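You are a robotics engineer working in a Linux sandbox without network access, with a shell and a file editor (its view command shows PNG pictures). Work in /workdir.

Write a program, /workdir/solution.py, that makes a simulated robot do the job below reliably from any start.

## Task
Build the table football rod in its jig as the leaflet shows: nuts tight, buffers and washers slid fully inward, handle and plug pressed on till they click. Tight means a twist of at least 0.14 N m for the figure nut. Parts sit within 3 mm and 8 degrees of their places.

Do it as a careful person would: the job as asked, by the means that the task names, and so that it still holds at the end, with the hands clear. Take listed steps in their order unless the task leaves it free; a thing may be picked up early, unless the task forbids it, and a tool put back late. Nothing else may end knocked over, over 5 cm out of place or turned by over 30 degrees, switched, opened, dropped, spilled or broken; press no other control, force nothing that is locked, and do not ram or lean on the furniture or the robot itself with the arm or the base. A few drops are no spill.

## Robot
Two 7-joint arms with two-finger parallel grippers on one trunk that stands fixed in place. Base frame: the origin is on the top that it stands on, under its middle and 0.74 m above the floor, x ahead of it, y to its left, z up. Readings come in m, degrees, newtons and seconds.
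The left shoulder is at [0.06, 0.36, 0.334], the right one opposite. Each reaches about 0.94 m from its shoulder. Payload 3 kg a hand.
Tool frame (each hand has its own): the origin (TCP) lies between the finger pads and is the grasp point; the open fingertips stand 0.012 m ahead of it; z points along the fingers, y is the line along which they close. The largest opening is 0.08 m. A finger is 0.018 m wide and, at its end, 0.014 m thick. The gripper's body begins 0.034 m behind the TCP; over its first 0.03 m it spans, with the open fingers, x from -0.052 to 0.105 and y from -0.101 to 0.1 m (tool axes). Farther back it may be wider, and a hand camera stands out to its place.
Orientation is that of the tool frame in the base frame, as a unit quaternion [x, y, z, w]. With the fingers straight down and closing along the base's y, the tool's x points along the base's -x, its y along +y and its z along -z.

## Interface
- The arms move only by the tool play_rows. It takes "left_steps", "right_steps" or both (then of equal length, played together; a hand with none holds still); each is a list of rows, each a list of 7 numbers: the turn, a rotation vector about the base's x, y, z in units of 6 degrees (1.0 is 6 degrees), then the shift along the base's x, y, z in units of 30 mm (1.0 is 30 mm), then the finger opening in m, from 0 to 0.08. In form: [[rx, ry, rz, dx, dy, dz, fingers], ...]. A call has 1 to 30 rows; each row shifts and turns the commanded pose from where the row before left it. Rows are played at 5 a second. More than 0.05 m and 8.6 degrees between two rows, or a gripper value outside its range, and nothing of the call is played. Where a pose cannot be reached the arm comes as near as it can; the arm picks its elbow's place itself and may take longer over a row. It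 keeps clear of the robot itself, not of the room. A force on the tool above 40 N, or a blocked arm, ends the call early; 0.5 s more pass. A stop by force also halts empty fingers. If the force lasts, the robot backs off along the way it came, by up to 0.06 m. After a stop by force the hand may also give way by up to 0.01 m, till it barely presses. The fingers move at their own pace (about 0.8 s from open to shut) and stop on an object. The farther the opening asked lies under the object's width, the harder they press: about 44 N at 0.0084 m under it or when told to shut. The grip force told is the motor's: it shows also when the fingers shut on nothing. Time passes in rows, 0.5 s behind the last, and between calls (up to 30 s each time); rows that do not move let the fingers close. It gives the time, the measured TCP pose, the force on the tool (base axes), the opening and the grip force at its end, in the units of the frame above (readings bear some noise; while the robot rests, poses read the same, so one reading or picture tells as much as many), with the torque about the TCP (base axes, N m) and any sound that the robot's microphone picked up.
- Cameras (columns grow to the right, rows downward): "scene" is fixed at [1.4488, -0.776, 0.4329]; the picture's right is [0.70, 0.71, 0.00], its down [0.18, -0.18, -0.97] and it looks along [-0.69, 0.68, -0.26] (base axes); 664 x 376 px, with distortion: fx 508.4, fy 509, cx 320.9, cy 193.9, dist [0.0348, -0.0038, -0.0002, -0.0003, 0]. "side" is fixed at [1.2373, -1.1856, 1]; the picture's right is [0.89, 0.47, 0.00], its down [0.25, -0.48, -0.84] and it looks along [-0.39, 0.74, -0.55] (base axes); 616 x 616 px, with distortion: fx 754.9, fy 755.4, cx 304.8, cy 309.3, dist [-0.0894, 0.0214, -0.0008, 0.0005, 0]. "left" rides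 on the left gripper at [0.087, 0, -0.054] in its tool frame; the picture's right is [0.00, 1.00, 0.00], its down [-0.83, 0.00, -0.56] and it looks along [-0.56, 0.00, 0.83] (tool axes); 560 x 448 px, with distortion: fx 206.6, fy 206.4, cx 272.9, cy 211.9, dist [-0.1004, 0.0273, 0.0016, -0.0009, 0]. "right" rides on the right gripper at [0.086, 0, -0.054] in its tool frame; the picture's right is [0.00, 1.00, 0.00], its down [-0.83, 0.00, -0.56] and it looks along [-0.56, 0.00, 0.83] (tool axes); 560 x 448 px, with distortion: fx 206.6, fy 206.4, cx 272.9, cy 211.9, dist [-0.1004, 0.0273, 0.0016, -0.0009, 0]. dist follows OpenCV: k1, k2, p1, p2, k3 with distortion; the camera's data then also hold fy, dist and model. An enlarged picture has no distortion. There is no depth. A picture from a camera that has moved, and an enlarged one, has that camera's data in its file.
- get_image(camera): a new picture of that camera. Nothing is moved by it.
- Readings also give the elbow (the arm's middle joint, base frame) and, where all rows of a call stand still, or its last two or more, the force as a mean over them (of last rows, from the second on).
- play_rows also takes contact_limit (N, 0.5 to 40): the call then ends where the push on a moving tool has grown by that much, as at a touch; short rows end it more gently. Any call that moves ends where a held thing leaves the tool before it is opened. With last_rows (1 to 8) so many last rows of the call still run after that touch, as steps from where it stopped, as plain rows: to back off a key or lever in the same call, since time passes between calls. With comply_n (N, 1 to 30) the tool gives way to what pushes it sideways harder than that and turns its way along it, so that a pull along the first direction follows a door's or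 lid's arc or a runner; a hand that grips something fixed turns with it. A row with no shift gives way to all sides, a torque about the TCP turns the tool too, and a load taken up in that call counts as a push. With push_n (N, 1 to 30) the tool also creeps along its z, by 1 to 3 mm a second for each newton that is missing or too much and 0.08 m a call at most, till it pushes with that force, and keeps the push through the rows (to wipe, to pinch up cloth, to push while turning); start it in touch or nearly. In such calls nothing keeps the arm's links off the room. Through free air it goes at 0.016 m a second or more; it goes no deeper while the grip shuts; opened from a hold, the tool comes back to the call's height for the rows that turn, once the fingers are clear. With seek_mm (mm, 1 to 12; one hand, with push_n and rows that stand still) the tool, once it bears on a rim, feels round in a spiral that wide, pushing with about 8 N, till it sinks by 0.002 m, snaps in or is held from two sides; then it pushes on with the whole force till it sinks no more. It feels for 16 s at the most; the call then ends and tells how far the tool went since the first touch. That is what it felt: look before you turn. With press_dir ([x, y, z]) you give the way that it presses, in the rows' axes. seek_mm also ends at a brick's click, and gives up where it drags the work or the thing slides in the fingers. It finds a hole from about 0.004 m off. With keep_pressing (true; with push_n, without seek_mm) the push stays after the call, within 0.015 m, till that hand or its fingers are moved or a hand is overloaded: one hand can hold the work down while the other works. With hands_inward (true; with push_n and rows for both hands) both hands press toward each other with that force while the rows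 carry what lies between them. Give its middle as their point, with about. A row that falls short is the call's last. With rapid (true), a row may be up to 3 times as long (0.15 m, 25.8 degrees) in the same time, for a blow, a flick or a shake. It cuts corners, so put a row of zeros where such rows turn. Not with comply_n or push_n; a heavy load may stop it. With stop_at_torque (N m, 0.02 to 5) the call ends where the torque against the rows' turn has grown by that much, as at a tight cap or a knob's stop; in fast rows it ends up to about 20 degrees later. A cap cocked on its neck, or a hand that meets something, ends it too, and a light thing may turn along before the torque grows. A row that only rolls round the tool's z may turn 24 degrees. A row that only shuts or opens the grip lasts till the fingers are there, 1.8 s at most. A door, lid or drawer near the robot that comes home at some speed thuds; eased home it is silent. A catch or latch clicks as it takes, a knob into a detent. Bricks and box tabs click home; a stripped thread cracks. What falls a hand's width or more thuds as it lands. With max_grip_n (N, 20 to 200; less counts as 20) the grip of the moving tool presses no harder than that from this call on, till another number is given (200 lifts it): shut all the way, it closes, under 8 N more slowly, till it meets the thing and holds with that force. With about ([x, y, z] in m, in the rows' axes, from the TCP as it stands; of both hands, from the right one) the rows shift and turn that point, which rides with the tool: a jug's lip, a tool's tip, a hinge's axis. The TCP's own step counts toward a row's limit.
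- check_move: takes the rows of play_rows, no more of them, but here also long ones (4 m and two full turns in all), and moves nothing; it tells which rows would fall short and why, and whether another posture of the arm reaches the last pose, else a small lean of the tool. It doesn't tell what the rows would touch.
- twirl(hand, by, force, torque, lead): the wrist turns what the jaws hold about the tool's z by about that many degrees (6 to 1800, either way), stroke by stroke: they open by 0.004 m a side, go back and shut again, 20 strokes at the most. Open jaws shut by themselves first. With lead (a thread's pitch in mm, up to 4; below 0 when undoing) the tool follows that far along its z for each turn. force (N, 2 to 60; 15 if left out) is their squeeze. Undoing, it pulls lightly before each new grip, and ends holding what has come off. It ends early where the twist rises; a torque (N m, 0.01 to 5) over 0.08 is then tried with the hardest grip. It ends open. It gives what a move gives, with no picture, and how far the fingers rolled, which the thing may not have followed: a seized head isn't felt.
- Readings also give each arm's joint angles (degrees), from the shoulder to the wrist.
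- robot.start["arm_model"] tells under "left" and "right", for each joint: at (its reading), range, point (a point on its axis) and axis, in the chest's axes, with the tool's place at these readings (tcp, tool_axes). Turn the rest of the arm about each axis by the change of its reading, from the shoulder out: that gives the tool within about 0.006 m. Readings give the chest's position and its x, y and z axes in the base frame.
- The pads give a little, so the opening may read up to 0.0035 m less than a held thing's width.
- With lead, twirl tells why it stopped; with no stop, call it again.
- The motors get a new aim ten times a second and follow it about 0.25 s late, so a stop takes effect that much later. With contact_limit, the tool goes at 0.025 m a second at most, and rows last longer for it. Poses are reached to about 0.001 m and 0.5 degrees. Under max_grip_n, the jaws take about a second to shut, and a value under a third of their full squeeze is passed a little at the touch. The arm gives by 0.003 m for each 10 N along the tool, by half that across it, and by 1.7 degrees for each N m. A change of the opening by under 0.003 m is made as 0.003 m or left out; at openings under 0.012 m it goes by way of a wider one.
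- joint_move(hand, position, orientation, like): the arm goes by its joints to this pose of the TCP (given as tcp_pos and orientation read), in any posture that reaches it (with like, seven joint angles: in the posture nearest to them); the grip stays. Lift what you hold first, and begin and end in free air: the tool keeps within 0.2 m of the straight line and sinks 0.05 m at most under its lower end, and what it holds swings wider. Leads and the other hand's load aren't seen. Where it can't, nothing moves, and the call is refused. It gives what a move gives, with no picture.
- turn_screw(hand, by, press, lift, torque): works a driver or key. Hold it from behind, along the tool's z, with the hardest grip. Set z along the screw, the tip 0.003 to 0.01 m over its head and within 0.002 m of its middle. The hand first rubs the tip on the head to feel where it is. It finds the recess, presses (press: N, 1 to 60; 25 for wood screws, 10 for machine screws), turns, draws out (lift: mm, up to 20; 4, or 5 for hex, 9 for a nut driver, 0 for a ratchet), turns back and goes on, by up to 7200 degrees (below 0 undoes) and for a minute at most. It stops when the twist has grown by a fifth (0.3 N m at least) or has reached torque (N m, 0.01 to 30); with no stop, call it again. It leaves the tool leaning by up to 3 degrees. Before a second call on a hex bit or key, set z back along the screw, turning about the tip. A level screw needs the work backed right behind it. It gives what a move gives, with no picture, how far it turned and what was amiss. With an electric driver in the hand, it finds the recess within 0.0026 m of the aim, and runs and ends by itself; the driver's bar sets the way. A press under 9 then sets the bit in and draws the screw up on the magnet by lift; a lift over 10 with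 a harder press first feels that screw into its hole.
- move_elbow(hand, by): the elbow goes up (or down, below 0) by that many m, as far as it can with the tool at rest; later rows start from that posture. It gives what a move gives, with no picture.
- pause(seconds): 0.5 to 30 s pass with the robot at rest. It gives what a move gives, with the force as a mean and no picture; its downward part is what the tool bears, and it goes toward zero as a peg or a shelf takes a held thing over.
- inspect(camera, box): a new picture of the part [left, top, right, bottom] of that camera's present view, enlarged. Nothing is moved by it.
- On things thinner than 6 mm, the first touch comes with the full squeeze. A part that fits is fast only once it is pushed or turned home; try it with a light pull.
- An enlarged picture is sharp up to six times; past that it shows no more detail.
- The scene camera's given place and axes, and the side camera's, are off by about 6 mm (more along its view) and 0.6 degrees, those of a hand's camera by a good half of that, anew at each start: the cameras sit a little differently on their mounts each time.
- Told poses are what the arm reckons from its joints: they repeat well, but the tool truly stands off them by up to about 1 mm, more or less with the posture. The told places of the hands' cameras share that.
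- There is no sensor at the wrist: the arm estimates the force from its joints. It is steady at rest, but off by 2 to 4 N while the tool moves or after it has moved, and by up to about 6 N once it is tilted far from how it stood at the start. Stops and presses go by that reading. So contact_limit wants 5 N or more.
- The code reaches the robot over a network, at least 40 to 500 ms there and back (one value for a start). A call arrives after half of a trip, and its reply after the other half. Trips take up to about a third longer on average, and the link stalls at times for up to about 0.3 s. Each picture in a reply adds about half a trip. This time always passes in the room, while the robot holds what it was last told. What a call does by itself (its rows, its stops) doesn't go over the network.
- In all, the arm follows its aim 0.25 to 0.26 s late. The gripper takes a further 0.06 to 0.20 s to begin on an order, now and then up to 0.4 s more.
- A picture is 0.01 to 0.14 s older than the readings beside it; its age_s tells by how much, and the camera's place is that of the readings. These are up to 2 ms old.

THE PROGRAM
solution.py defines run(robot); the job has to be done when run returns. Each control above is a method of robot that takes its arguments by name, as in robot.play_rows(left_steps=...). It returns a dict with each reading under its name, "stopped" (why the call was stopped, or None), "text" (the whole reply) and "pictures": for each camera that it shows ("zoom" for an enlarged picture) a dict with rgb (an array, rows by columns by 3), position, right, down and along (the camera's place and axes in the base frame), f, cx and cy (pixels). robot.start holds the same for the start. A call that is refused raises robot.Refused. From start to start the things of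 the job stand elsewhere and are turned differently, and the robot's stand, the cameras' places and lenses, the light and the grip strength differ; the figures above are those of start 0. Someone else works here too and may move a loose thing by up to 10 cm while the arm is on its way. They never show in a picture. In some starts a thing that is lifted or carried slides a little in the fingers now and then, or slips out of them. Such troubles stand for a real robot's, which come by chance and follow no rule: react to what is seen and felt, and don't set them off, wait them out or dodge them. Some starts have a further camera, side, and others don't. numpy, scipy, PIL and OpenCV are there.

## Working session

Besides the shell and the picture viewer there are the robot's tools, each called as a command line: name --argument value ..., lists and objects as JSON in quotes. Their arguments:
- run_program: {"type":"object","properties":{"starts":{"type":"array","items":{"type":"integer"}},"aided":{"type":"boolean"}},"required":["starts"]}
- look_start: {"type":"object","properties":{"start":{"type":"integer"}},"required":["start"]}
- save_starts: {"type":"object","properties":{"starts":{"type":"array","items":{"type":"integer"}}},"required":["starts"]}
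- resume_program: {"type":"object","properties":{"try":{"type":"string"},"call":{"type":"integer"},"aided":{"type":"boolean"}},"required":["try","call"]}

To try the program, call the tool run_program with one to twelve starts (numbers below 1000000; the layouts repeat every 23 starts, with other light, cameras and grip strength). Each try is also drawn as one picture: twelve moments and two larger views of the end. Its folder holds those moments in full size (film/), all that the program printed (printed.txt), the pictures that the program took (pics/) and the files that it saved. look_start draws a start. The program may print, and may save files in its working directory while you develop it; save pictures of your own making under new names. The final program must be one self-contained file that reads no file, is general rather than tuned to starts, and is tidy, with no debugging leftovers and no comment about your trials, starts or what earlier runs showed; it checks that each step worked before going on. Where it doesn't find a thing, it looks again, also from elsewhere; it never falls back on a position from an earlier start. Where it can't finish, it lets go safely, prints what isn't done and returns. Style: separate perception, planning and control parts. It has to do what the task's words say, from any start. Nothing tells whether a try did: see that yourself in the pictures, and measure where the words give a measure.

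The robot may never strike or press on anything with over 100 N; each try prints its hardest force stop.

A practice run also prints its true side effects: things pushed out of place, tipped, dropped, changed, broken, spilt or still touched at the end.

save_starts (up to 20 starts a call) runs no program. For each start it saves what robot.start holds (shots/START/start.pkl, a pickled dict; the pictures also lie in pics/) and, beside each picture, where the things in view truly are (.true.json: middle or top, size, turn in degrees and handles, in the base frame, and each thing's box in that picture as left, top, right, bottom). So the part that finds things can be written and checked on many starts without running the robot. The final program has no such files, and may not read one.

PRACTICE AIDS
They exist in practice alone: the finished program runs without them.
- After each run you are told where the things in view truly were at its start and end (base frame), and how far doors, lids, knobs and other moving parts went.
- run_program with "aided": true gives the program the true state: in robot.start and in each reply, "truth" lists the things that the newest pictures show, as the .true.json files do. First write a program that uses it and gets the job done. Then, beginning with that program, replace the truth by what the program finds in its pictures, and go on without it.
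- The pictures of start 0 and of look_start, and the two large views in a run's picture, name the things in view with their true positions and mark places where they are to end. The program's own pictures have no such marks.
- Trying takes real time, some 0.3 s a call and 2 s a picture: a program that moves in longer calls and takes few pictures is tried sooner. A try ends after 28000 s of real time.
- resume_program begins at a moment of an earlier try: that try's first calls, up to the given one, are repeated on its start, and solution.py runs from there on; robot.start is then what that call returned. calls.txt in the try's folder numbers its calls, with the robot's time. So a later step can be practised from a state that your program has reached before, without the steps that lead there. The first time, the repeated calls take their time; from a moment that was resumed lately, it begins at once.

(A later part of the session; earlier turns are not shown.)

View /workdir/m.png

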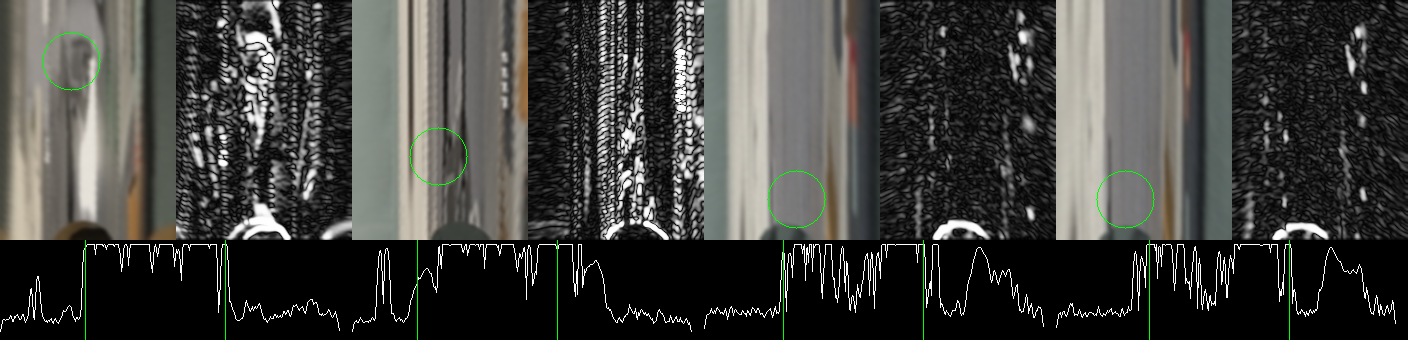

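```bash
cd /workdir && ls && ls src dev runs && wc -l src/* && cat build.sh && cat src/a_model.py
```

```text
a0.png
a1.png
a2.png
a3.png
a4.png
a5.png
a6.png
a7.png
build.sh
dev
m.png
m2.png
m2_mount.npy
m3.png
m_mount.npy
mont.py
mounts.npy
pics
runs
shots
solution.py
src
start0
truth.py
dev:
b1.py
b2.py
b3.py
b4.py
b5.py
base.py
cam.py
col.py
det.py
e1.py
e2.py
e3.py
e4.py
e5.py
e6.py
e7.py
e8.py
fit.py
h.py
h2.py
hole.py
lay.pkl
lay.py
lib.py
t1.py
t2.py

runs:
003_start0
004_start1
005_start0
006_start0
007_start0
008_start0
009_start0
010_start0
011_start0
012_start0
013_start0
014_start2
015_start2
016_start2

src:
a_model.py
b_perception.py
c_planning.py
d_control.py
e_task.py
z_debug.py
  244 src/a_model.py
  400 src/b_perception.py
  115 src/c_planning.py
  138 src/d_control.py
  130 src/e_task.py
   82 src/z_debug.py
 1109 total
#!/bin/bash
# build.sh [dev-main [checkpoint]]  : with an argument, a development build
cd /workdir
if [ -n "$1" ]; then cat src/[a-y]_*.py src/z_debug.py "$1" > solution.py; else cat src/[a-y]_*.py > solution.py; fi
if [ -n "$2" ]; then echo "STATE='$(cat $2)'" >> solution.py; fi
python3 -c "import ast;ast.parse(open('solution.py').read())"
"""Builds the table football rod in its jig, in the order of the leaflet.

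Parts of this file:
  geometry    rigid transforms and the shapes of the parts and of the hand
  perception  finding parts in the hand cameras' pictures, camera calibration
  planning    grasps, viewpoints and free places
  control     moving the arms and fingers
  task        the leaflet's steps, each with its check

Lengths are in metres and angles in degrees; shapes are drawn in millimetres.
"""
import itertools
from dataclasses import dataclass, field

import cv2
import numpy as np
from scipy.ndimage import median_filter
from scipy.spatial.transform import Rotation

MM = 0.001


class Trouble(Exception):
    """A step did not work."""


# ============================================================================
# Geometry
# ============================================================================

def shift(x=0.0, y=0.0, z=0.0):
    pose = np.eye(4)
    pose[:3, 3] = x, y, z
    return pose


def turn(x=0.0, y=0.0, z=0.0):
    pose = np.eye(4)
    pose[:3, :3] = Rotation.from_rotvec([x, y, z], degrees=True).as_matrix()
    return pose


def twist(six):
    return shift(*six[:3]) @ turn(*six[3:6])


def inverse(pose):
    return np.linalg.inv(pose)


def apply(pose, points):
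    return np.asarray(points) @ pose[:3, :3].T + pose[:3, 3]


def origin(pose):
    return pose[:3, 3].copy()


def moved(pose, by):
    """The pose shifted along the base's axes."""
    return shift(*by) @ pose


def raised(pose, by):
    return shift(z=by) @ pose


def at_height(pose, z):
    return raised(pose, z - pose[2, 3])


def rotation_vector(pose):
    return Rotation.from_matrix(pose[:3, :3]).as_rotvec(degrees=True)


def difference(pose, reference):
    """Shift and turn that lead from the reference to the pose, in the base's axes."""
    return np.r_[origin(pose) - origin(reference), rotation_vector(pose @ inverse(reference))]


def heading(pose):
    """Turn about the vertical of a pose whose z axis points roughly up."""
    return np.degrees(np.arctan2(pose[1, 0] - pose[0, 1], pose[0, 0] + pose[1, 1]))


def levelled(pose):
    return shift(*origin(pose)) @ turn(z=heading(pose))


def wrapped(angle, middle=0.0):
    return (angle - middle + 180.0) % 360.0 - 180.0 + middle


def length(vector):
    return float(np.linalg.norm(vector))


FINGERS_DOWN = turn(y=180)


def tool_down(position, yaw=0.0):
    return shift(*position) @ turn(z=yaw) @ FINGERS_DOWN


def tool_yaw(tool):
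    return heading(tool @ FINGERS_DOWN)


def box(xs, ys, zs, rounding=0.3):
    low, high = np.sort([xs, ys, zs], axis=1).T
    octant = np.array([v for v in itertools.product(range(4), repeat=3) if sum(v) == 3], float)
    octant /= np.linalg.norm(octant, axis=1, keepdims=True)
    signs = np.array(list(itertools.product((-1, 1), repeat=3)))
    corners = signs[:, None] * ((high - low) / 2 - rounding + rounding * octant)
    return ((low + high) / 2 + corners).reshape(-1, 3) * MM


def lathe(profile, axis="z", at=(0, 0, 0), sides=48):
    """Body of revolution from (radius, place along the axis) pairs."""
    angles = np.arange(sides) * 2 * np.pi / sides
    rings = np.vstack([np.c_[r * np.cos(angles), r * np.sin(angles), np.full(sides, h)] for r, h in profile])
    return (np.roll(rings, "zxy".index(axis), axis=1) + at) * MM


def cylinder(radius, start, end, axis="z", chamfer=0.6, at=(0, 0, 0)):
    return lathe([(radius - chamfer, start), (radius, start + chamfer),
                  (radius, end - chamfer), (radius - chamfer, end)], axis, at)


@dataclass
class Piece:
    """A convex piece of a shape.

    cue names the colour by which its outline shows; without one it only hides
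    other outlines. With a normal it is a mark on a face, such as a hole.
    """
    points: np.ndarray
    cue: str = None
    normal: tuple = None


# A figure's half has its origin on the stud's axis in the joint face, x toward
# the feet and z along the stud. Round parts for the rod have their axis along y.

def figure_half(side):
    return [Piece(box((-20, 22), (-14.95, 14.95), (0, 14 * side), 3.0), "red"),
            Piece(box((-39.9, -20), (-8.9, 8.9), (0, 10 * side), 3.8), "red"),
            Piece(box((22, 34), (-8.5, 8.5), (0, 8.5 * side), 0.8)),
            Piece(box((34, 60.2), (-6.9, 6.9), (0, 5.5 * side), 1.2), "red"),
            Piece(box((60.2, 74.9), (-11.9, 11.9), (0, 7.4 * side), 1.5), "dark"),
            Piece(lathe([(7.5, -15.5), (7.5, 15.5)], "y", sides=12))]


def nest_shape():
    pieces = [Piece(box((-24.45, 24.45), (-18.45, 18.45), (-19.8, 0)), "wood")]
    for sx, sy in itertools.product((-1, 1), repeat=2):
        pieces += [Piece(box((24.45 * sx, 13.55 * sx), (18.45 * sy, 15.5 * sy), (-1, 7)), "wood"),
                   Piece(box((24.45 * sx, 21.5 * sx), (15.5 * sy, 8.9 * sy), (-1, 7)), "wood")]
    return pieces


def hand_shape(gap):
    """Fingers and palm in the tool frame, a little oversize."""
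    half = gap / MM / 2
    pieces = [Piece(box((-30, 30), (-101, 101), (-90, -35), 3))]
    for side in (-1, 1):
        tip = box((-9.3, 9.3), (side * (half - 0.3), side * (half + 14.5)), (-6, 10.5), 1.5)
        neck = box((-9.3, 9.3), (side * (half + 8), side * (half + 16)), (-8, -5))
        wrist = box((-10.5, 10.5), (side * (half + 12), side * (half + 27)), (-34, -21))
        pieces += [Piece(tip), Piece(np.vstack([neck, wrist]))]
    return pieces


def grid(xs, ys, step):
    axes = [np.linspace(low, high, int(np.ceil((high - low) / step)) + 1) for low, high in (xs, ys)]
    return np.stack(np.meshgrid(*axes), axis=-1).reshape(-1, 2)


def hand_underside(gap):
    """Points on those faces of fingers, palm and camera that look along the tool's z."""
    finger = grid((-10, 10), (0, 27), 2)
    depth = np.where(finger[:, 1] < 15.5, 12, np.interp(finger[:, 1], (15.5, 27), (-6, -22)))
    finger = np.c_[finger[:, 0], gap / MM / 2 + finger[:, 1], depth]
    body = np.vstack([grid((-33, 33), (-102, 102), 4), grid((-54, 107), (-30, 30), 4)])
    return np.vstack([finger, finger * (1, -1, 1), np.c_[body, np.full(len(body), -33)]]) * MM


def disc(radius, height):
    return lathe([(radius, height)])


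@dataclass(eq=False)
class Kind:
    """A kind of part.

    A lie is a pose in which it can rest over a point of the mat, with the turn after which it
    looks the same again. The look is the coloured pieces by which it is told from afar.
    """
    name: str
    shape: list
    lies: list
    look: list = None

    def __post_init__(self):
        self.look = self.look or [piece for piece in self.shape if piece.cue == self.shape[0].cue]
        self.points = np.vstack([piece.points for piece in self.shape if piece.cue] or [self.shape[0].points])


@dataclass(eq=False)
class Part:
    kind: Kind
    pose: np.ndarray

    @property
    def outlines(self):
        return [apply(self.pose, piece.points) for piece in self.kind.shape]


def lying(height, repeat, attitude=np.eye(4)):
    return shift(z=height * MM) @ attitude, repeat


FOOT_REST = Piece(box((62, 73), (-10, 10), (-19.8, 7)), "wood")
NEST = Kind("nest", nest_shape(), [lying(32, 360)], nest_shape() + [FOOT_REST])
PLATE = Kind("plate", [Piece(box((-57, 70), (-186, 186), (-32, -19.8)))], [])
BACK = Kind("figure back", figure_half(-1) + [Piece(cylinder(2.5, -7, 24))], [lying(14, 360)])
FRONT = Kind("figure front", figure_half(1) + [Piece(disc(2.9, 14), "hole", (0, 0, 1))], [lying(0, 360)])
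NUT = Kind("nut", [Piece(cylinder(10.47, 0, 10), "brass")], [lying(0, 0)])
BUFFER = Kind("buffer", [Piece(cylinder(13.48, -11, 11, "y"), "dark")], [lying(13.5, 180)])
WASHER = Kind("washer", [Piece(cylinder(13.5, -2, 2, "y"), "white")], [lying(13.5, 180)])
HANDLE = Kind("handle", [Piece(cylinder(15.96, -50.1, 50.1, "y"), "dark")], [lying(16, 180)])
PLUG = Kind("plug", [Piece(lathe([(13.2, 0), (13.45, 0.4), (13.45, 10.15), (12.95, 11.4), (11.7, 11.9)], "y"), "red"),
                     Piece(lathe([(7.97, -10.1), (8.97, -8), (8.97, 0)], "y"), "red")], [lying(13.5, 360)])
GREY_BAND = Piece(cylinder(7.05, -31, 31, "y", 0.2), "dark")
ROD = Kind("rod", [GREY_BAND, Piece(cylinder(7, -593, -31, "y")), Piece(cylinder(7, 31, 37, "y"))], [lying(26, 360)],
           [GREY_BAND, Piece(box((-7, 7), (-130, -31), (-7, 7)), "other"), Piece(box((-7, 7), (42, 52), (-7, 7)), "mat")])

NEST_PITCH = 150 * MM
NEST_ABOVE_MAT = 32 * MM
HALF_THICKNESS = 14 * MM
STUD_TIP = 24 * MM
SEAT_IN_NEST = shift(-1 * MM, 0, HALF_THICKNESS)
BAND_FROM_MIDDLE_HOLE = shift(y=348 * MM)
FINGERTIP = 12 * MM
```

```bash
cd /workdir && cat src/b_perception.py
```

```text
# ============================================================================
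# Perception
# ============================================================================

CUES = {"red": (1, -1, 0), "wood": (1, 0, -1), "brass": (0.5, 0.5, -1),
        "dark": (-0.33, -0.33, -0.33), "white": (1.5, -2, 1), "hole": (-1, 0, 0)}


class View:
    """A picture of a hand camera, with the tool's pose and the camera's mount."""

    def __init__(self, picture, tool, mount, gap):
        self.rgb = picture["rgb"]
        self.focal = np.array([picture["f"], picture.get("fy", picture["f"])])
        self.middle = np.array([picture["cx"], picture["cy"]])
        self.dist = np.array(picture.get("dist", np.zeros(5)), float)
        self.tool, self.mount, self.gap = tool, mount, gap
        self._cues = {}

    @property
    def camera(self):
        return self.tool @ self.mount

    @property
    def size(self):
        return np.array(self.rgb.shape[1::-1])

    def pixels(self, local):
        """Pixels of points given in the camera's frame."""
        depth = np.maximum(local[:, 2], 0.005)
        x, y = np.clip(local[:, 0] / depth, -3, 3), np.clip(local[:, 1] / depth, -3, 3)
        k1, k2, p1, p2, k3 = self.dist
        r2 = x * x + y * y
        radial = 1 + r2 * (k1 + r2 * (k2 + r2 * k3))
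        bent = np.c_[x * radial + 2 * p1 * x * y + p2 * (r2 + 2 * x * x),
                     y * radial + p1 * (r2 + 2 * y * y) + 2 * p2 * x * y]
        return bent * self.focal + self.middle

    def project(self, points):
        return self.pixels(apply(inverse(self.camera), np.atleast_2d(points)))

    def cue(self, name):
        if name not in self._cues:
            mixed = self.rgb.astype(np.float32) @ np.array(CUES[name], np.float32)
            self._cues[name] = cv2.GaussianBlur(mixed, (0, 0), 1.0)
        return self._cues[name]

    def hand_outlines(self):
        to_camera = inverse(self.mount)
        return [hull(self.pixels(apply(to_camera, piece.points)))[1] for piece in hand_shape(self.gap)]


def sample(image, pixels):
    pixels = pixels.astype(np.float32)
    return cv2.remap(image, pixels[..., 0], pixels[..., 1], cv2.INTER_LINEAR, borderMode=cv2.BORDER_REPLICATE)


def hull(pixels):
    index = cv2.convexHull(pixels.astype(np.float32), returnPoints=False)[:, 0]
    return index, pixels[index]


def depth_inside(polygon, pixels):
    """How far pixels lie inside a convex polygon; negative outside."""
    edges = np.roll(polygon, -1, axis=0) - polygon
    sizes = np.linalg.norm(edges, axis=1)
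    real = sizes > 1e-6
    if not real.any():
        return np.full(len(pixels), -np.inf)
    outward = np.c_[edges[real, 1], -edges[real, 0]] / sizes[real, None]
    return -(pixels @ outward.T - (polygon[real] * outward).sum(axis=1)).max(axis=1)


def outline(view, shape, to_camera, spacing=4.0):
    """Points on the shape's visible outline, as (cue, points in its frame, outward normals)."""
    local = [apply(to_camera, piece.points) for piece in shape]
    hulls = [hull(view.pixels(points)) for points in local]
    hand = view.hand_outlines()
    found = []
    for piece, points, (index, polygon) in zip(shape, local, hulls):
        if piece.cue is None:
            continue
        if piece.normal is not None:
            sight = points.mean(axis=0)
            if (to_camera[:3, :3] @ piece.normal) @ sight > -0.2 * length(sight):
                continue
        edges = np.roll(polygon, -1, axis=0) - polygon
        sizes = np.linalg.norm(edges, axis=1)
        run = np.r_[0, np.cumsum(sizes)]
        along = np.arange(spacing / 2, run[-1], max(spacing, run[-1] / 1000))
        k = np.searchsorted(run, along, side="right") - 1
        part = (along - run[k]) / sizes[k]
        pixels = polygon[k] + edges[k] * part[:, None]
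        normals = np.c_[edges[k, 1], -edges[k, 0]] / sizes[k, None]
        seen = ((pixels > 4) & (pixels < view.size - 5)).all(axis=1)
        covers = hand + [h[1] for other, h in zip(shape, hulls)
                         if other is not piece and other.normal is None and piece.normal is None]
        for cover in covers:
            seen &= depth_inside(cover, pixels + 3 * normals) < -1.5
        a, b = index[k][seen], np.roll(index, -1)[k][seen]
        part = part[seen] * points[a, 2] / (part[seen] * points[a, 2] + (1 - part[seen]) * points[b, 2])
        if len(a):
            on_part = piece.points[a] + (piece.points[b] - piece.points[a]) * part[:, None]
            found.append((piece.cue, on_part, normals[seen]))
    return found


def find_edges(image, pixels, normals, reach):
    """Along each normal, the offset of the cue's steepest drop, and whether there is one."""
    steps = np.arange(-reach - 1, reach + 1.01, 0.5)
    profile = sample(image, pixels[:, None] + normals[:, None] * steps[:, None])
    drop, steps = (profile[:, :-4] - profile[:, 4:]) / 2, steps[2:-2]
    rows = np.arange(len(pixels))
    best = np.clip(np.argmax(drop * (1 - 0.4 * (steps / reach) ** 2), axis=1), 1, len(steps) - 2)
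    for _ in range(3):
        uphill = (drop[rows, best + 1] > drop[rows, best]).astype(int) - (drop[rows, best - 1] > drop[rows, best])
        best = np.clip(best + uphill, 1, len(steps) - 2)
    before, peak, after = drop[rows, best - 1], drop[rows, best], drop[rows, best + 1]
    offset = steps[best] + 0.25 * (before - after) / np.minimum(before - 2 * peak + after, -1e-6)
    return offset, (peak > 1.2) & (peak >= before) & (peak >= after)


def edge_matches(view, shape, to_camera, reach):
    """Outline points, their normals and the edges found for them; also how many were sought."""
    matches, sought = [(np.zeros((0, 3)), np.zeros((0, 2)), np.zeros((0, 2)))], 0
    for cue, points, normals in outline(view, shape, to_camera):
        pixels = view.pixels(apply(to_camera, points))
        offset, found = find_edges(view.cue(cue), pixels, normals, reach)
        matches.append((points[found], normals[found], (pixels + normals * offset[:, None])[found]))
        sought += len(points)
    return [np.concatenate(column) for column in zip(*matches)], sought


def shifted_matches(view, shape, to_camera, radius):
    """Matches from sliding the whole outline over the picture to where it fits best."""
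    groups = outline(view, shape, to_camera, spacing=8.0)
    if not groups:
        return np.zeros((0, 3)), np.zeros((0, 2)), np.zeros((0, 2))
    sight = to_camera[:3, :3] @ np.vstack([g[1] for g in groups]).mean(axis=0) + origin(to_camera)
    reach = min(radius * view.focal[0] / max(sight[2], 0.02), 140.0)
    stride = max(1.5, reach / 30)
    grid = np.arange(-reach, reach + stride, stride)
    slides = np.stack(np.meshgrid(grid, grid), axis=-1).reshape(-1, 2)
    score = -0.02 * sum(len(g[1]) for g in groups) * (slides ** 2).sum(axis=1) / reach ** 2
    for cue, points, normals in groups:
        pixels = view.pixels(apply(to_camera, points))[:, None] + slides
        across = (1.0 + stride) * normals[:, None]
        score += np.tanh((sample(view.cue(cue), pixels - across) - sample(view.cue(cue), pixels + across)) / 15).sum(0)
    points, normals = (np.vstack([g[k] for g in groups]) for k in (1, 2))
    return points, normals, view.pixels(apply(to_camera, points)) + slides[np.argmax(score)]


def align(views, shape, place, spread, search, reaches=(12, 8, 5, 3, 3)):
    """Fits parameters so that the shape's outline lies on the edges in all views.

    place(x, k) gives the shape's pose in camera k; x is expected within spread of zero.
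    Edges may all show a little too far out or in, which is fitted along.
    Returns x and, for each view, the share of the outline that met an edge.
    """
    spread = np.r_[spread, 0.3]
    x = np.zeros(len(spread))

    def misses(x, matches):
        return [((view.pixels(apply(place(x, k), points)) - edges) * normals).sum(axis=1) + x[-1]
                for k, (view, (points, normals, edges)) in enumerate(zip(views, matches))]

    def improved(x, matches, scale, weight):
        for _ in range(2):
            miss = np.concatenate(misses(x, matches))
            slope = np.array([np.concatenate(misses(x + 1e-3 * step, matches)) - miss
                              for step in np.diag(spread)]).T * 1e3
            change = np.zeros(len(x))
            for _ in range(8):
                trust = weight / (1 + ((miss + slope @ change) / scale) ** 2)
                change = -np.linalg.solve(slope.T @ (slope * trust[:, None]) + np.eye(len(x)),
                                          slope.T @ (trust * miss) + x / spread)
            x = x + change * spread
        return x

    if search:
        x = improved(x, [shifted_matches(view, shape, place(x, k), search) for k, view in enumerate(views)], 50, 0.02)
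    for reach in reaches:
        matches, sought = zip(*(edge_matches(view, shape, place(x, k), reach) for k, view in enumerate(views)))
        x = improved(x, matches, max(reach / 4, 0.7), 0.1)
    shares = [(np.abs(miss) < 1.5).sum() / max(count, 20) for miss, count in zip(misses(x, matches), sought)]
    return x[:-1], shares


def fit_pose(views, shape, guess, spread, search=5 * MM, axes=np.eye(4)):
    """The pose near the guess at which the shape matches the views, and the share of outline that matches.

    spread gives the guess's uncertainty along and about the axes, by default those of the base.
    """
    frame = moved(axes, origin(guess) - origin(axes))
    cameras, within = [inverse(view.camera) @ frame for view in views], inverse(frame) @ guess
    x, shares = align(views, shape, lambda x, k: cameras[k] @ twist(x) @ within, spread, search)
    return frame @ twist(x) @ within, min(shares)


def calibrate(views, nest):
    """The camera's true mount, and the nest's pose, from views of a nest at different wrist angles."""
    told = views[0].mount
    spread = [5 * MM] * 3 + [0.5] * 3 + [6 * MM] * 3 + [0.1, 0.1, 2.0]

    def place(x, k):
        wobble = x[12 + 3 * k:15 + 3 * k]
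        return inverse(shift(*wobble) @ views[k].tool @ told @ twist(x[:6])) @ nest @ twist(x[6:12])

    x, shares = align(views, NEST.shape, place, spread + [0.2 * MM] * 3 * len(views), 16 * MM, (14, 10, 7, 5, 3, 3))
    return told @ twist(x[:6]), nest @ twist(x[6:12]), min(shares)


def ramp(values, low, high):
    return np.clip((values - low) / (high - low), 0, 1)


def narrower(image, cells):
    """The image without its patches that are wider than so many cells."""
    return cv2.morphologyEx(image, cv2.MORPH_TOPHAT, cv2.getStructuringElement(cv2.MORPH_ELLIPSE, (cells, cells)))


def grown(mask, cells):
    return cv2.dilate(mask, cv2.getStructuringElement(cv2.MORPH_ELLIPSE, (2 * cells + 1, 2 * cells + 1)))


class Chart:
    """A picture redrawn as a map of the bench, with its colours sorted by comparing them to the mat's."""

    CELL = 2 * MM
    CORNER = np.array([0.16, -0.64])
    CELLS = (320, 640)

    def __init__(self, view, mat, covers=(), plate=None):
        """covers are outlines of known things, which are left out; on the plate dark and white tell nothing."""
        self.eye, self.mat, self.level = origin(view.camera), mat, mat + 12 * MM
        cells = np.indices(self.CELLS).reshape(2, -1).T
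        points = np.c_[self.CORNER + cells * self.CELL, np.full(len(cells), self.level)]
        pixels = view.project(points)
        seen = ((pixels > 1) & (pixels < view.size - 2)).all(axis=1)
        seen &= np.linalg.norm((points - self.eye)[:, :2], axis=1) < 1.3 * (self.eye[2] - self.level)
        for cover in view.hand_outlines():
            seen[seen] = depth_inside(cover, pixels[seen]) < -3
        self.seen = seen.reshape(self.CELLS)
        self.colours = self.sorted_colours(sample(view.rgb, pixels.reshape(*self.CELLS, 2)).astype(np.float32) + 4)
        covered = grown(self.drawn([self.shadow(points) for points in covers]), 2)
        self.colours = {name: image * (1 - covered) for name, image in self.colours.items()}
        if plate is not None:
            for name in ("dark", "white", "other"):
                self.colours[name] *= 1 - grown(self.drawn([self.shadow(plate)]), 3)

    def shadow(self, points):
        """Where the points appear on the map."""
        return self.eye + (points - self.eye) * (self.eye[2] - self.level) / (self.eye[2] - points[:, 2:])

    def sorted_colours(self, rgb):
        bright = rgb.mean(axis=2)
        redness, yellowness = np.log(rgb[..., 0] / rgb[..., 1]), np.log(rgb[..., 1] / rgb[..., 2])
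        lit = self.seen & (bright > 0.65 * np.percentile(bright[self.seen], 75))
        greenest = lit & (redness < np.percentile(redness[lit], 40))
        redness, yellowness = redness - np.median(redness[greenest]), yellowness - np.median(yellowness[greenest])
        mat = (lit & (np.abs(redness) < 0.045) & (np.abs(yellowness) < 0.045)).astype(np.uint8)
        mat = cv2.morphologyEx(mat, cv2.MORPH_OPEN, np.ones((7, 7)))
        self.on_mat = cv2.fillConvexPoly(np.zeros_like(mat), cv2.convexHull(cv2.findNonZero(mat)), 1)
        weight = np.float32(mat + 1e-3 * lit + 1e-6)
        bright /= cv2.GaussianBlur(bright * weight, (0, 0), 12) / cv2.GaussianBlur(weight, (0, 0), 12)
        red = ramp(redness, 0.45, 0.7)
        brass = ramp(yellowness, 0.4, 0.6) * (1 - red)
        wood = ramp(redness, 0.17, 0.25) * ramp(yellowness, 0.1, 0.18) * (1 - red) * (1 - brass)
        grey = (1 - red) * (1 - brass) * (1 - wood)
        other = np.maximum(ramp(np.hypot(redness, yellowness), 0.04, 0.08), ramp(np.abs(np.log(bright)), 0.35, 0.55))
        colours = {"red": red, "brass": brass, "wood": wood, "other": other,
                   "dark": narrower(grey * ramp(bright, 0.85, 0.5), 29),
                   "white": narrower(grey * ramp(bright, 0.95, 1.25) * ramp(redness, 0.03, 0.07), 17)}
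        return {name: np.float32(image * grown(self.on_mat, 3) * self.seen) for name, image in colours.items()}

    @classmethod
    def drawn(cls, polygons, size=None):
        """The union of convex polygons, on the map's cells or on a patch of that many cells about the origin."""
        image = np.zeros(cls.CELLS if size is None else (size, size), np.uint8)
        corner = cls.CORNER if size is None else -(size // 2) * cls.CELL
        for points in polygons:
            cells = hull((points[:, :2] - corner) / cls.CELL)[1]
            cv2.fillConvexPoly(image, np.round(cells[:, ::-1] * 16).astype(np.int32), 1, shift=4)
        return image

    def likeness(self, look, pose, colours):
        """For every cell, how well the look in that pose over it matches the colours: 1 at best."""
        outlines = [apply(pose, piece.points) for piece in look]
        size = 2 * int(np.abs(np.vstack(outlines)[:, :2]).max() / self.CELL) + 17
        body = self.drawn(outlines, size)
        around = grown(body, 6) - grown(body, 2)
        scores = []
        for cue in {piece.cue for piece in look}:
            inside = self.drawn([points for points, piece in zip(outlines, look) if piece.cue == cue], size)
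            inside = inside if inside.sum() < 100 else cv2.erode(inside, np.ones((3, 3)))
            if cue == "mat":
                scores.append(1 - cv2.filter2D(colours["other"], -1, np.float32(inside / inside.sum())))
            else:
                scores.append(cv2.filter2D(colours[cue], -1, np.float32(inside / inside.sum() - around / around.sum())))
        return (np.mean(scores, axis=0) + np.min(scores, axis=0)) / 2

    def sightings(self, kinds, least=0.45):
        """The parts that seem to show, likeliest first. What an earlier kind explains is hidden from later ones."""
        colours, found = dict(self.colours), []
        for kind in kinds:
            poses = [turn(z=yaw) @ lie for lie, repeat in kind.lies for yaw in np.arange(0, max(repeat, 1), 7.5)]
            best, which = np.zeros(self.CELLS, np.float32), np.zeros(self.CELLS, int)
            for k, pose in enumerate(poses):
                score = self.likeness(kind.look, pose, colours)
                which[score > best], best = k, np.maximum(best, score)
            while best.max() > least:
                cell = np.unravel_index(np.argmax(best), self.CELLS)
                pose = shift(*(self.CORNER + np.array(cell) * self.CELL), self.mat) @ poses[which[cell]]
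                outlines = [apply(pose, piece.points) for piece in kind.look if piece.cue != "mat"]
                middle = (outlines[0][:, 2].min() + outlines[0][:, 2].max()) / 2
                parallax = (self.eye - origin(pose))[:2] * (middle - self.level) / (self.eye[2] - self.level)
                found.append(Part(kind, moved(pose, [*parallax, 0])))
                body = self.drawn(outlines + Part(kind, pose).outlines)
                if best[cell] > 0.7:
                    colours = {name: image * (1 - grown(body, 3)) for name, image in colours.items()}
                best[grown(body, 6) > 0] = 0
        return found


def shows_stud(view, top_face):
    """Whether bright steel stands in the middle of a figure half's upper face, and not a dark hole."""
    green = view.rgb[..., 1].astype(np.float32)
    middle, around = (np.median(sample(green, view.project(apply(top_face, disc(radius, 0)))[None]))
                      for radius in (1.3, 7))
    return middle > around + 10


def groove_depth(view, handle):
    """How clearly the handle's two grooves show where they belong, toward its +y end."""
    along, around = np.meshgrid(np.arange(0, 48, 0.25), np.radians(np.arange(-25, 26, 5)))
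    eye = apply(inverse(handle), origin(view.camera))
    around += np.arctan2(eye[0], eye[2])
    points = np.stack([16 * np.sin(around), along, 16 * np.cos(around)], axis=-1) * MM
    pixels = view.project(apply(handle, points.reshape(-1, 3))).reshape(*along.shape, 2)
    profile = sample(view.rgb.mean(axis=2, dtype=np.float32), pixels).mean(axis=0)
    dips = median_filter(profile, 17, mode="nearest") - profile
    return sum(dips[np.abs(along[0] - groove) < 2.5].max() for groove in (10, 38))


def lying_spread(kind):
    tilt = 3.0 if kind is PLUG else 0.2
    return 6 * MM, 6 * MM, 0.3 * MM, tilt, tilt, 8.0


def recognised(view, seen, mat):
    """The part that a close-up shows where one was seen from afar, or None."""
    kind, fits = seen.kind, []
    for lie, repeat in kind.lies:
        yaws = [heading(seen.pose)] if np.ptp(kind.points, axis=0).max() > 0.05 else range(0, max(repeat, 1), 30)
        fits += [fit_pose([view], kind.shape, shift(*origin(seen.pose)[:2], mat) @ turn(z=yaw) @ lie,
                          lying_spread(kind), 9 * MM) for yaw in yaws]
    pose, share = max(fits, key=lambda fit: fit[1])
    if kind is FRONT and shows_stud(view, pose @ shift(z=HALF_THICKNESS)):
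        kind = BACK
        pose, share = fit_pose([view], kind.shape, pose @ shift(z=HALF_THICKNESS), lying_spread(kind))
    if kind is HANDLE:
        pose = max(pose, pose @ turn(z=180), key=lambda handle: groove_depth(view, handle))
    return Part(kind, pose) if share > 0.55 else None


def cross_hole(view, guess, reach=7):
    """The pose of a cross hole of the rod, with y along the rod and z along the hole; None if none shows.

    Chrome mirrors the room in streaks along the rod. The streaks tell where the rod is, and
    the hole's rim is the one thing that cuts across them. reach is in millimetres.
    """
    def colours(pose, points):
        pixels = view.project(apply(pose, points.reshape(-1, 3) * MM)).reshape(*points.shape[:2], 2)
        return cv2.GaussianBlur(sample(view.rgb, pixels).astype(np.float32), (0, 0), 1.2)

    step = 0.1
    eye = apply(inverse(guess), origin(view.camera))
    facing = guess @ turn(y=np.degrees(np.arctan2(eye[0], eye[2])))
    along = np.arange(-reach - 5, reach + 5, step)
    x, y = np.meshgrid(np.arange(-reach - 10, reach + 10, step), along)
    change = np.linalg.norm(np.gradient(colours(facing, np.stack([x, y, 0 * x], axis=-1)), axis=1), axis=2)
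    streaks = np.tanh(np.median(change, axis=0) / 1.5)
    inside = np.abs(np.arange(-90, 91)) * step < 7.2
    across = x[0, 90 + np.argmax(np.convolve(streaks, np.where(inside, 0.5, -1.0), "valid"))]
    facing = facing @ shift(across * MM)

    angle, y = np.meshgrid(np.radians(np.arange(-72, 72, np.degrees(step / 7))), along)
    skin = colours(facing, np.stack([7 * np.sin(angle), y, 7 * np.cos(angle)], axis=-1))
    cuts = np.tanh(np.linalg.norm(np.gradient(skin, axis=0), axis=2) / 4)
    u, v = np.meshgrid(*[np.arange(-38, 39) * step] * 2)
    radius = np.hypot(7 * np.sin(u / 7), v) + 1e-9
    rim, beyond = (np.exp(-((radius - r) / 0.15) ** 2) * np.abs(v) / radius for r in (2.9, 3.5))
    score = cv2.filter2D(cuts, -1, np.float32(rim / rim.sum() - beyond / beyond.sum()))[38:-38, 38:-38]
    best = np.array(np.unravel_index(np.argmax(score), score.shape)) + 38
    DBG["hole"] = (skin, cuts, best, score.max(), streaks, across)
    if score.max() < 0.25:
        return None
    return facing @ shift(y=y[tuple(best)] * MM) @ turn(y=np.degrees(angle[tuple(best)]))
```

```bash
cd /workdir && cat src/c_planning.py src/d_control.py
```

```text
# ============================================================================
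# Planning
# ============================================================================

@dataclass
class Grip:
    """Where the TCP goes in the frame of a part that lies the right way up. The jaws close along its y, or across it."""
    point: tuple
    width: float
    across: bool = False

    def tools(self, pose):
        """The two tool poses for it, with the camera on either side."""
        spot = apply(pose, np.array(self.point) * MM)
        return [tool_down(spot, heading(pose) + 90 * self.across + flip) for flip in (0, 180)]


GRIPS = {BACK: Grip((1, 0, 0.5), 30 * MM),
         FRONT: Grip((17.5, 0, 13.8), 30 * MM),
         NUT: Grip((0, 0, 13.8), 21 * MM),
         BUFFER: Grip((0, 0, 6), 27 * MM, True),
         WASHER: Grip((0, 0, 6), 27 * MM, True),
         HANDLE: Grip((0, 0, 4), 32 * MM, True),
         PLUG: Grip((0, 10.5, 6), 27 * MM, True)}


class Relief:
    """How high things stand over each cell of the chart."""

    def __init__(self, ground, parts):
        self.heights = ground.copy()
        for points in (points for part in parts for points in part.outlines):
            inside = Chart.drawn([points]) > 0
            self.heights[inside] = np.maximum(self.heights[inside], points[:, 2].max())

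    def gaps(self, points):
        cells = np.round((points[:, :2] - Chart.CORNER) / Chart.CELL).astype(int)
        return points[:, 2] - self.heights[tuple(np.clip(cells, 0, np.array(Chart.CELLS) - 1).T)]

    def lets_hand_in(self, tool, gap):
        return self.gaps(apply(tool, hand_underside(gap))).min() > 0


class Bench:
    """What is known of the bench: the jig, the parts fitted in it, the loose parts and their stands."""

    def __init__(self, jig):
        self.jig = jig
        self.mat = jig[2, 3] - NEST_ABOVE_MAT
        self.plate = Part(PLATE, jig)
        self.nests = [Part(NEST, jig @ shift(y=k * NEST_PITCH)) for k in (-1, 0, 1)]
        self.fitted, self.loose = [], []
        self.on_mat = np.zeros(Chart.CELLS, bool)
        self.wood = np.zeros(Chart.CELLS, bool)

    @property
    def clear_height(self):
        """At this height of the TCP a hand and its load pass over everything."""
        return self.jig[2, 3] + 70 * MM

    def seat(self, k):
        return self.nests[k].pose @ SEAT_IN_NEST

    def all_of(self, kind):
        return [part for part in self.loose if part.kind is kind]

    def relief(self, without=None, coming=()):
        ground = np.where(self.wood, self.mat + 6 * MM, self.mat)
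        for rod in self.all_of(ROD):
            ground[self.wood & (grown(Chart.drawn(rod.outlines), 12) > 0)] = rod.pose[2, 3] + 5 * MM
        parts = [self.plate, *self.nests, *self.fitted, *self.loose, *coming]
        return Relief(ground, [part for part in parts if part is not without])


def viewpoint(mount, target, yaw, angle, distance, lean=(0, 0)):
    """The tool pose from which the camera sees the target at that angle to the fingers."""
    local = origin(mount) + distance * np.array([-np.sin(np.radians(angle)), 0, np.cos(np.radians(angle))])
    return shift(*target) @ turn(z=yaw) @ FINGERS_DOWN @ turn(*lean) @ shift(*-local)


def calibration_poses(arm, nest):
    """Views of a nest that differ enough in yaw and lean to tell the camera's mount."""
    views = [(80, 20, 0, 0.16), (80, 45, -20, 0.2), (0, 15, 0, 0.16), (0, 45, 0, 0.2), (0, 45, 25, 0.16),
             (0, 10, -25, 0.16), (-90, 45, 0, 0.2), (-90, 20, 0, 0.16)]
    return [viewpoint(arm.mount, origin(nest), yaw * arm.side, angle, distance, (0, lean))
            for yaw, angle, lean, distance in views]


def survey_pose(arm, x, y):
    """The camera looks down on the whole depth of the mat from over this spot."""
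    return viewpoint(arm.mount, (x, y, 0), 0, 17, 0.34, (0, 17))


def camera_over(arm, tool, target, height):
    """The tool moved to that height and so that its camera looks almost straight down on the target."""
    spot = apply(tool, origin(arm.mount) * (0.88, 0, 0))
    return at_height(moved(tool, target - spot), height)


def way_in(relief, arm, grip, pose, later=None):
    """The best (tool pose, opening) for the grip on a part, or None if the hand does not fit in.

    later is the pose that the part is to get, for which the wrist must have room too.
    """
    def strain(tool):
        tools = [tool] if later is None else [tool, later @ inverse(pose) @ tool]
        return max(abs(arm.yaw(each) + 55 * arm.side) for each in tools)

    for tool in sorted(grip.tools(pose), key=strain):
        for play in (14 * MM, 10 * MM, 6 * MM):
            if strain(tool) < 152 and relief.lets_hand_in(tool, grip.width + play + 2 * MM):
                return tool, grip.width + play
    return None


# ============================================================================
# Control
# ============================================================================

ROW_SHIFT, ROW_TURN, ROW_GRID, ROWS_PER_CALL = 30 * MM, 6.0, 0.1 * MM, 30
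TRAVEL, CARRY, NEAR, CREEP = 40 * MM, 25 * MM, 5 * MM, 1 * MM
WIDE_OPEN = 80 * MM


class Arm:
    """One arm with its hand camera. Keeps track of the commanded pose, from which the rows count."""

    def __init__(self, robot, name, readings):
        self.robot, self.name, self.readings = robot, name, readings
        self.side = 1 if name == "left" else -1
        self.aim, self.doubt = self.pose, 0.3
        self.opening = WIDE_OPEN
        self.lens = robot.start["pictures"][name]
        camera = np.eye(4)
        axes = np.c_[self.lens["right"], self.lens["down"], self.lens["along"]]
        camera[:3, :3], camera[:3, 3] = Rotation.from_matrix(axes).as_matrix(), self.lens["position"]
        self.mount = inverse(self.pose) @ camera

    @property
    def pose(self):
        pose = shift(*self.readings[self.name + "_tcp_pos"])
        pose[:3, :3] = Rotation.from_quat(self.readings[self.name + "_orientation"]).as_matrix()
        return pose

    @property
    def gap(self):
        return self.readings[self.name + "_finger_gap"]

    @property
    def force(self):
        return np.array(self.readings[self.name + "_contact_force"])

    def yaw(self, tool):
        """The tool's yaw, counted within the wrist's range."""
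        return wrapped(tool_yaw(tool), -65.0 * self.side)

    def steps_to(self, goal, pace):
        """How many rows the way from the commanded pose to the goal takes."""
        gap = difference(goal, self.aim)
        swing = max(abs(self.yaw(goal) - self.yaw(self.aim)), length(gap[3:]))
        return int(max(1, np.ceil(length(gap[:3]) / pace), np.ceil(swing / min(7.5, 1.0 + 300 * pace))))

    def rows_through(self, poses):
        """Rows that lead the commanded pose through the poses."""
        rows = []
        for pose in poses:
            step = difference(pose, self.aim)
            step = np.r_[np.round(step[:3] / ROW_GRID) * ROW_GRID, np.round(step[3:], 2)]
            self.aim = shift(*(origin(self.aim) + step[:3])) @ turn(*step[3:]) @ shift(*-origin(self.aim)) @ self.aim
            rows.append([*(step[3:] / ROW_TURN).tolist(), *(step[:3] / ROW_SHIFT).tolist(), float(self.opening)])
        return rows

    def rows_to(self, goal, pace, count=None):
        """Rows along a straight line, with the yaw going the way that the wrist allows."""
        count = count or self.steps_to(goal, pace)
        start, yaws = self.aim, (self.yaw(self.aim), self.yaw(goal))
        leans = [turn(z=-yaw) @ shift(*-origin(pose)) @ pose for yaw, pose in zip(yaws, (start, goal))]
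        lean_change = rotation_vector(leans[1] @ inverse(leans[0]))
        return self.rows_through(
            shift(*((1 - t) * origin(start) + t * origin(goal))) @ turn(z=(1 - t) * yaws[0] + t * yaws[1])
            @ turn(*(t * lean_change)) @ leans[0] for t in np.arange(1, count + 1) / count)

    def still_rows(self, count):
        return [[0.0] * 6 + [float(self.opening)]] * count

    def note(self, reply):
        self.readings.update(reply)
        return reply

    def lose_aim(self):
        """After a stop the commanded pose is wherever the robot left it."""
        self.aim, self.doubt = self.pose, 25.0

    def play(self, rows, **limits):
        """Plays the rows; returns why they were stopped, or None."""
        for first in range(0, len(rows), ROWS_PER_CALL):
            steps = {self.name + "_steps": rows[first:first + ROWS_PER_CALL]}
            reply = self.note(self.robot.play_rows(**steps, **limits))
            if reply["stopped"]:
                self.lose_aim()
                return reply["stopped"]
        return None

    def trust_reading(self):
        """At rest in free air the reading scatters about the commanded pose, so it tells where that is."""
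        gain = self.doubt / (self.doubt + 1.0)
        step = gain * difference(self.pose, self.aim)
        self.aim = shift(*(origin(self.aim) + step[:3])) @ turn(*step[3:]) @ shift(*-origin(self.aim)) @ self.aim
        self.doubt = self.doubt * (1 - gain) + 0.02

    def move(self, *goals, pace=TRAVEL, settle=4):
        """Moves through free air."""
        rows = [row for goal in goals for row in self.rows_to(goal, pace)]
        stopped = self.play(rows + self.still_rows(settle))
        if stopped:
            raise Trouble(f"the {self.name} arm was stopped: {stopped}")
        miss = difference(self.pose, self.aim)
        if length(miss[:3]) > 8 * MM or length(miss[3:]) > 3.0:
            self.lose_aim()
            raise Trouble(f"the {self.name} arm fell short of its goal")
        if settle:
            self.trust_reading()

    def travel(self, goal, height, pace=TRAVEL):
        """Goes to the goal by way of that height."""
        over = [at_height(pose, height) for pose in (self.aim, goal) if pose[2, 3] < height - 2 * MM]
        self.move(*over, goal, pace=pace)

    def feel(self, goal, pace, limit):
        """Goes toward the goal till the push has grown by the limit; returns why it stopped, or None."""
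        return self.play(self.rows_to(goal, pace) + self.still_rows(2), contact_limit=limit)

    def set_fingers(self, opening):
        self.opening = float(np.clip(opening, 0, WIDE_OPEN))
        self.play(self.still_rows(3))

    def holds(self, width):
        return -4.5 * MM < self.gap - width < 1.5 * MM

    def picture(self):
        picture = self.robot.get_image(camera=self.name)["pictures"][self.name]
        return View(picture, self.pose, self.mount, self.gap)

    def close_up(self, points, margin=8):
        """An enlarged picture of the part of the view in which the points lie."""
        whole = View(self.lens, self.pose, self.mount, self.gap)
        pixels = whole.project(points)
        low = np.clip(pixels.min(axis=0) - margin, 0, whole.size - 24)
        high = np.clip(pixels.max(axis=0) + margin, low + 20, whole.size - 1)
        reply = self.robot.inspect(camera=self.name, box=[int(v) for v in (*low, *high)])
        return View(reply["pictures"]["zoom"], self.pose, self.mount, self.gap)
```

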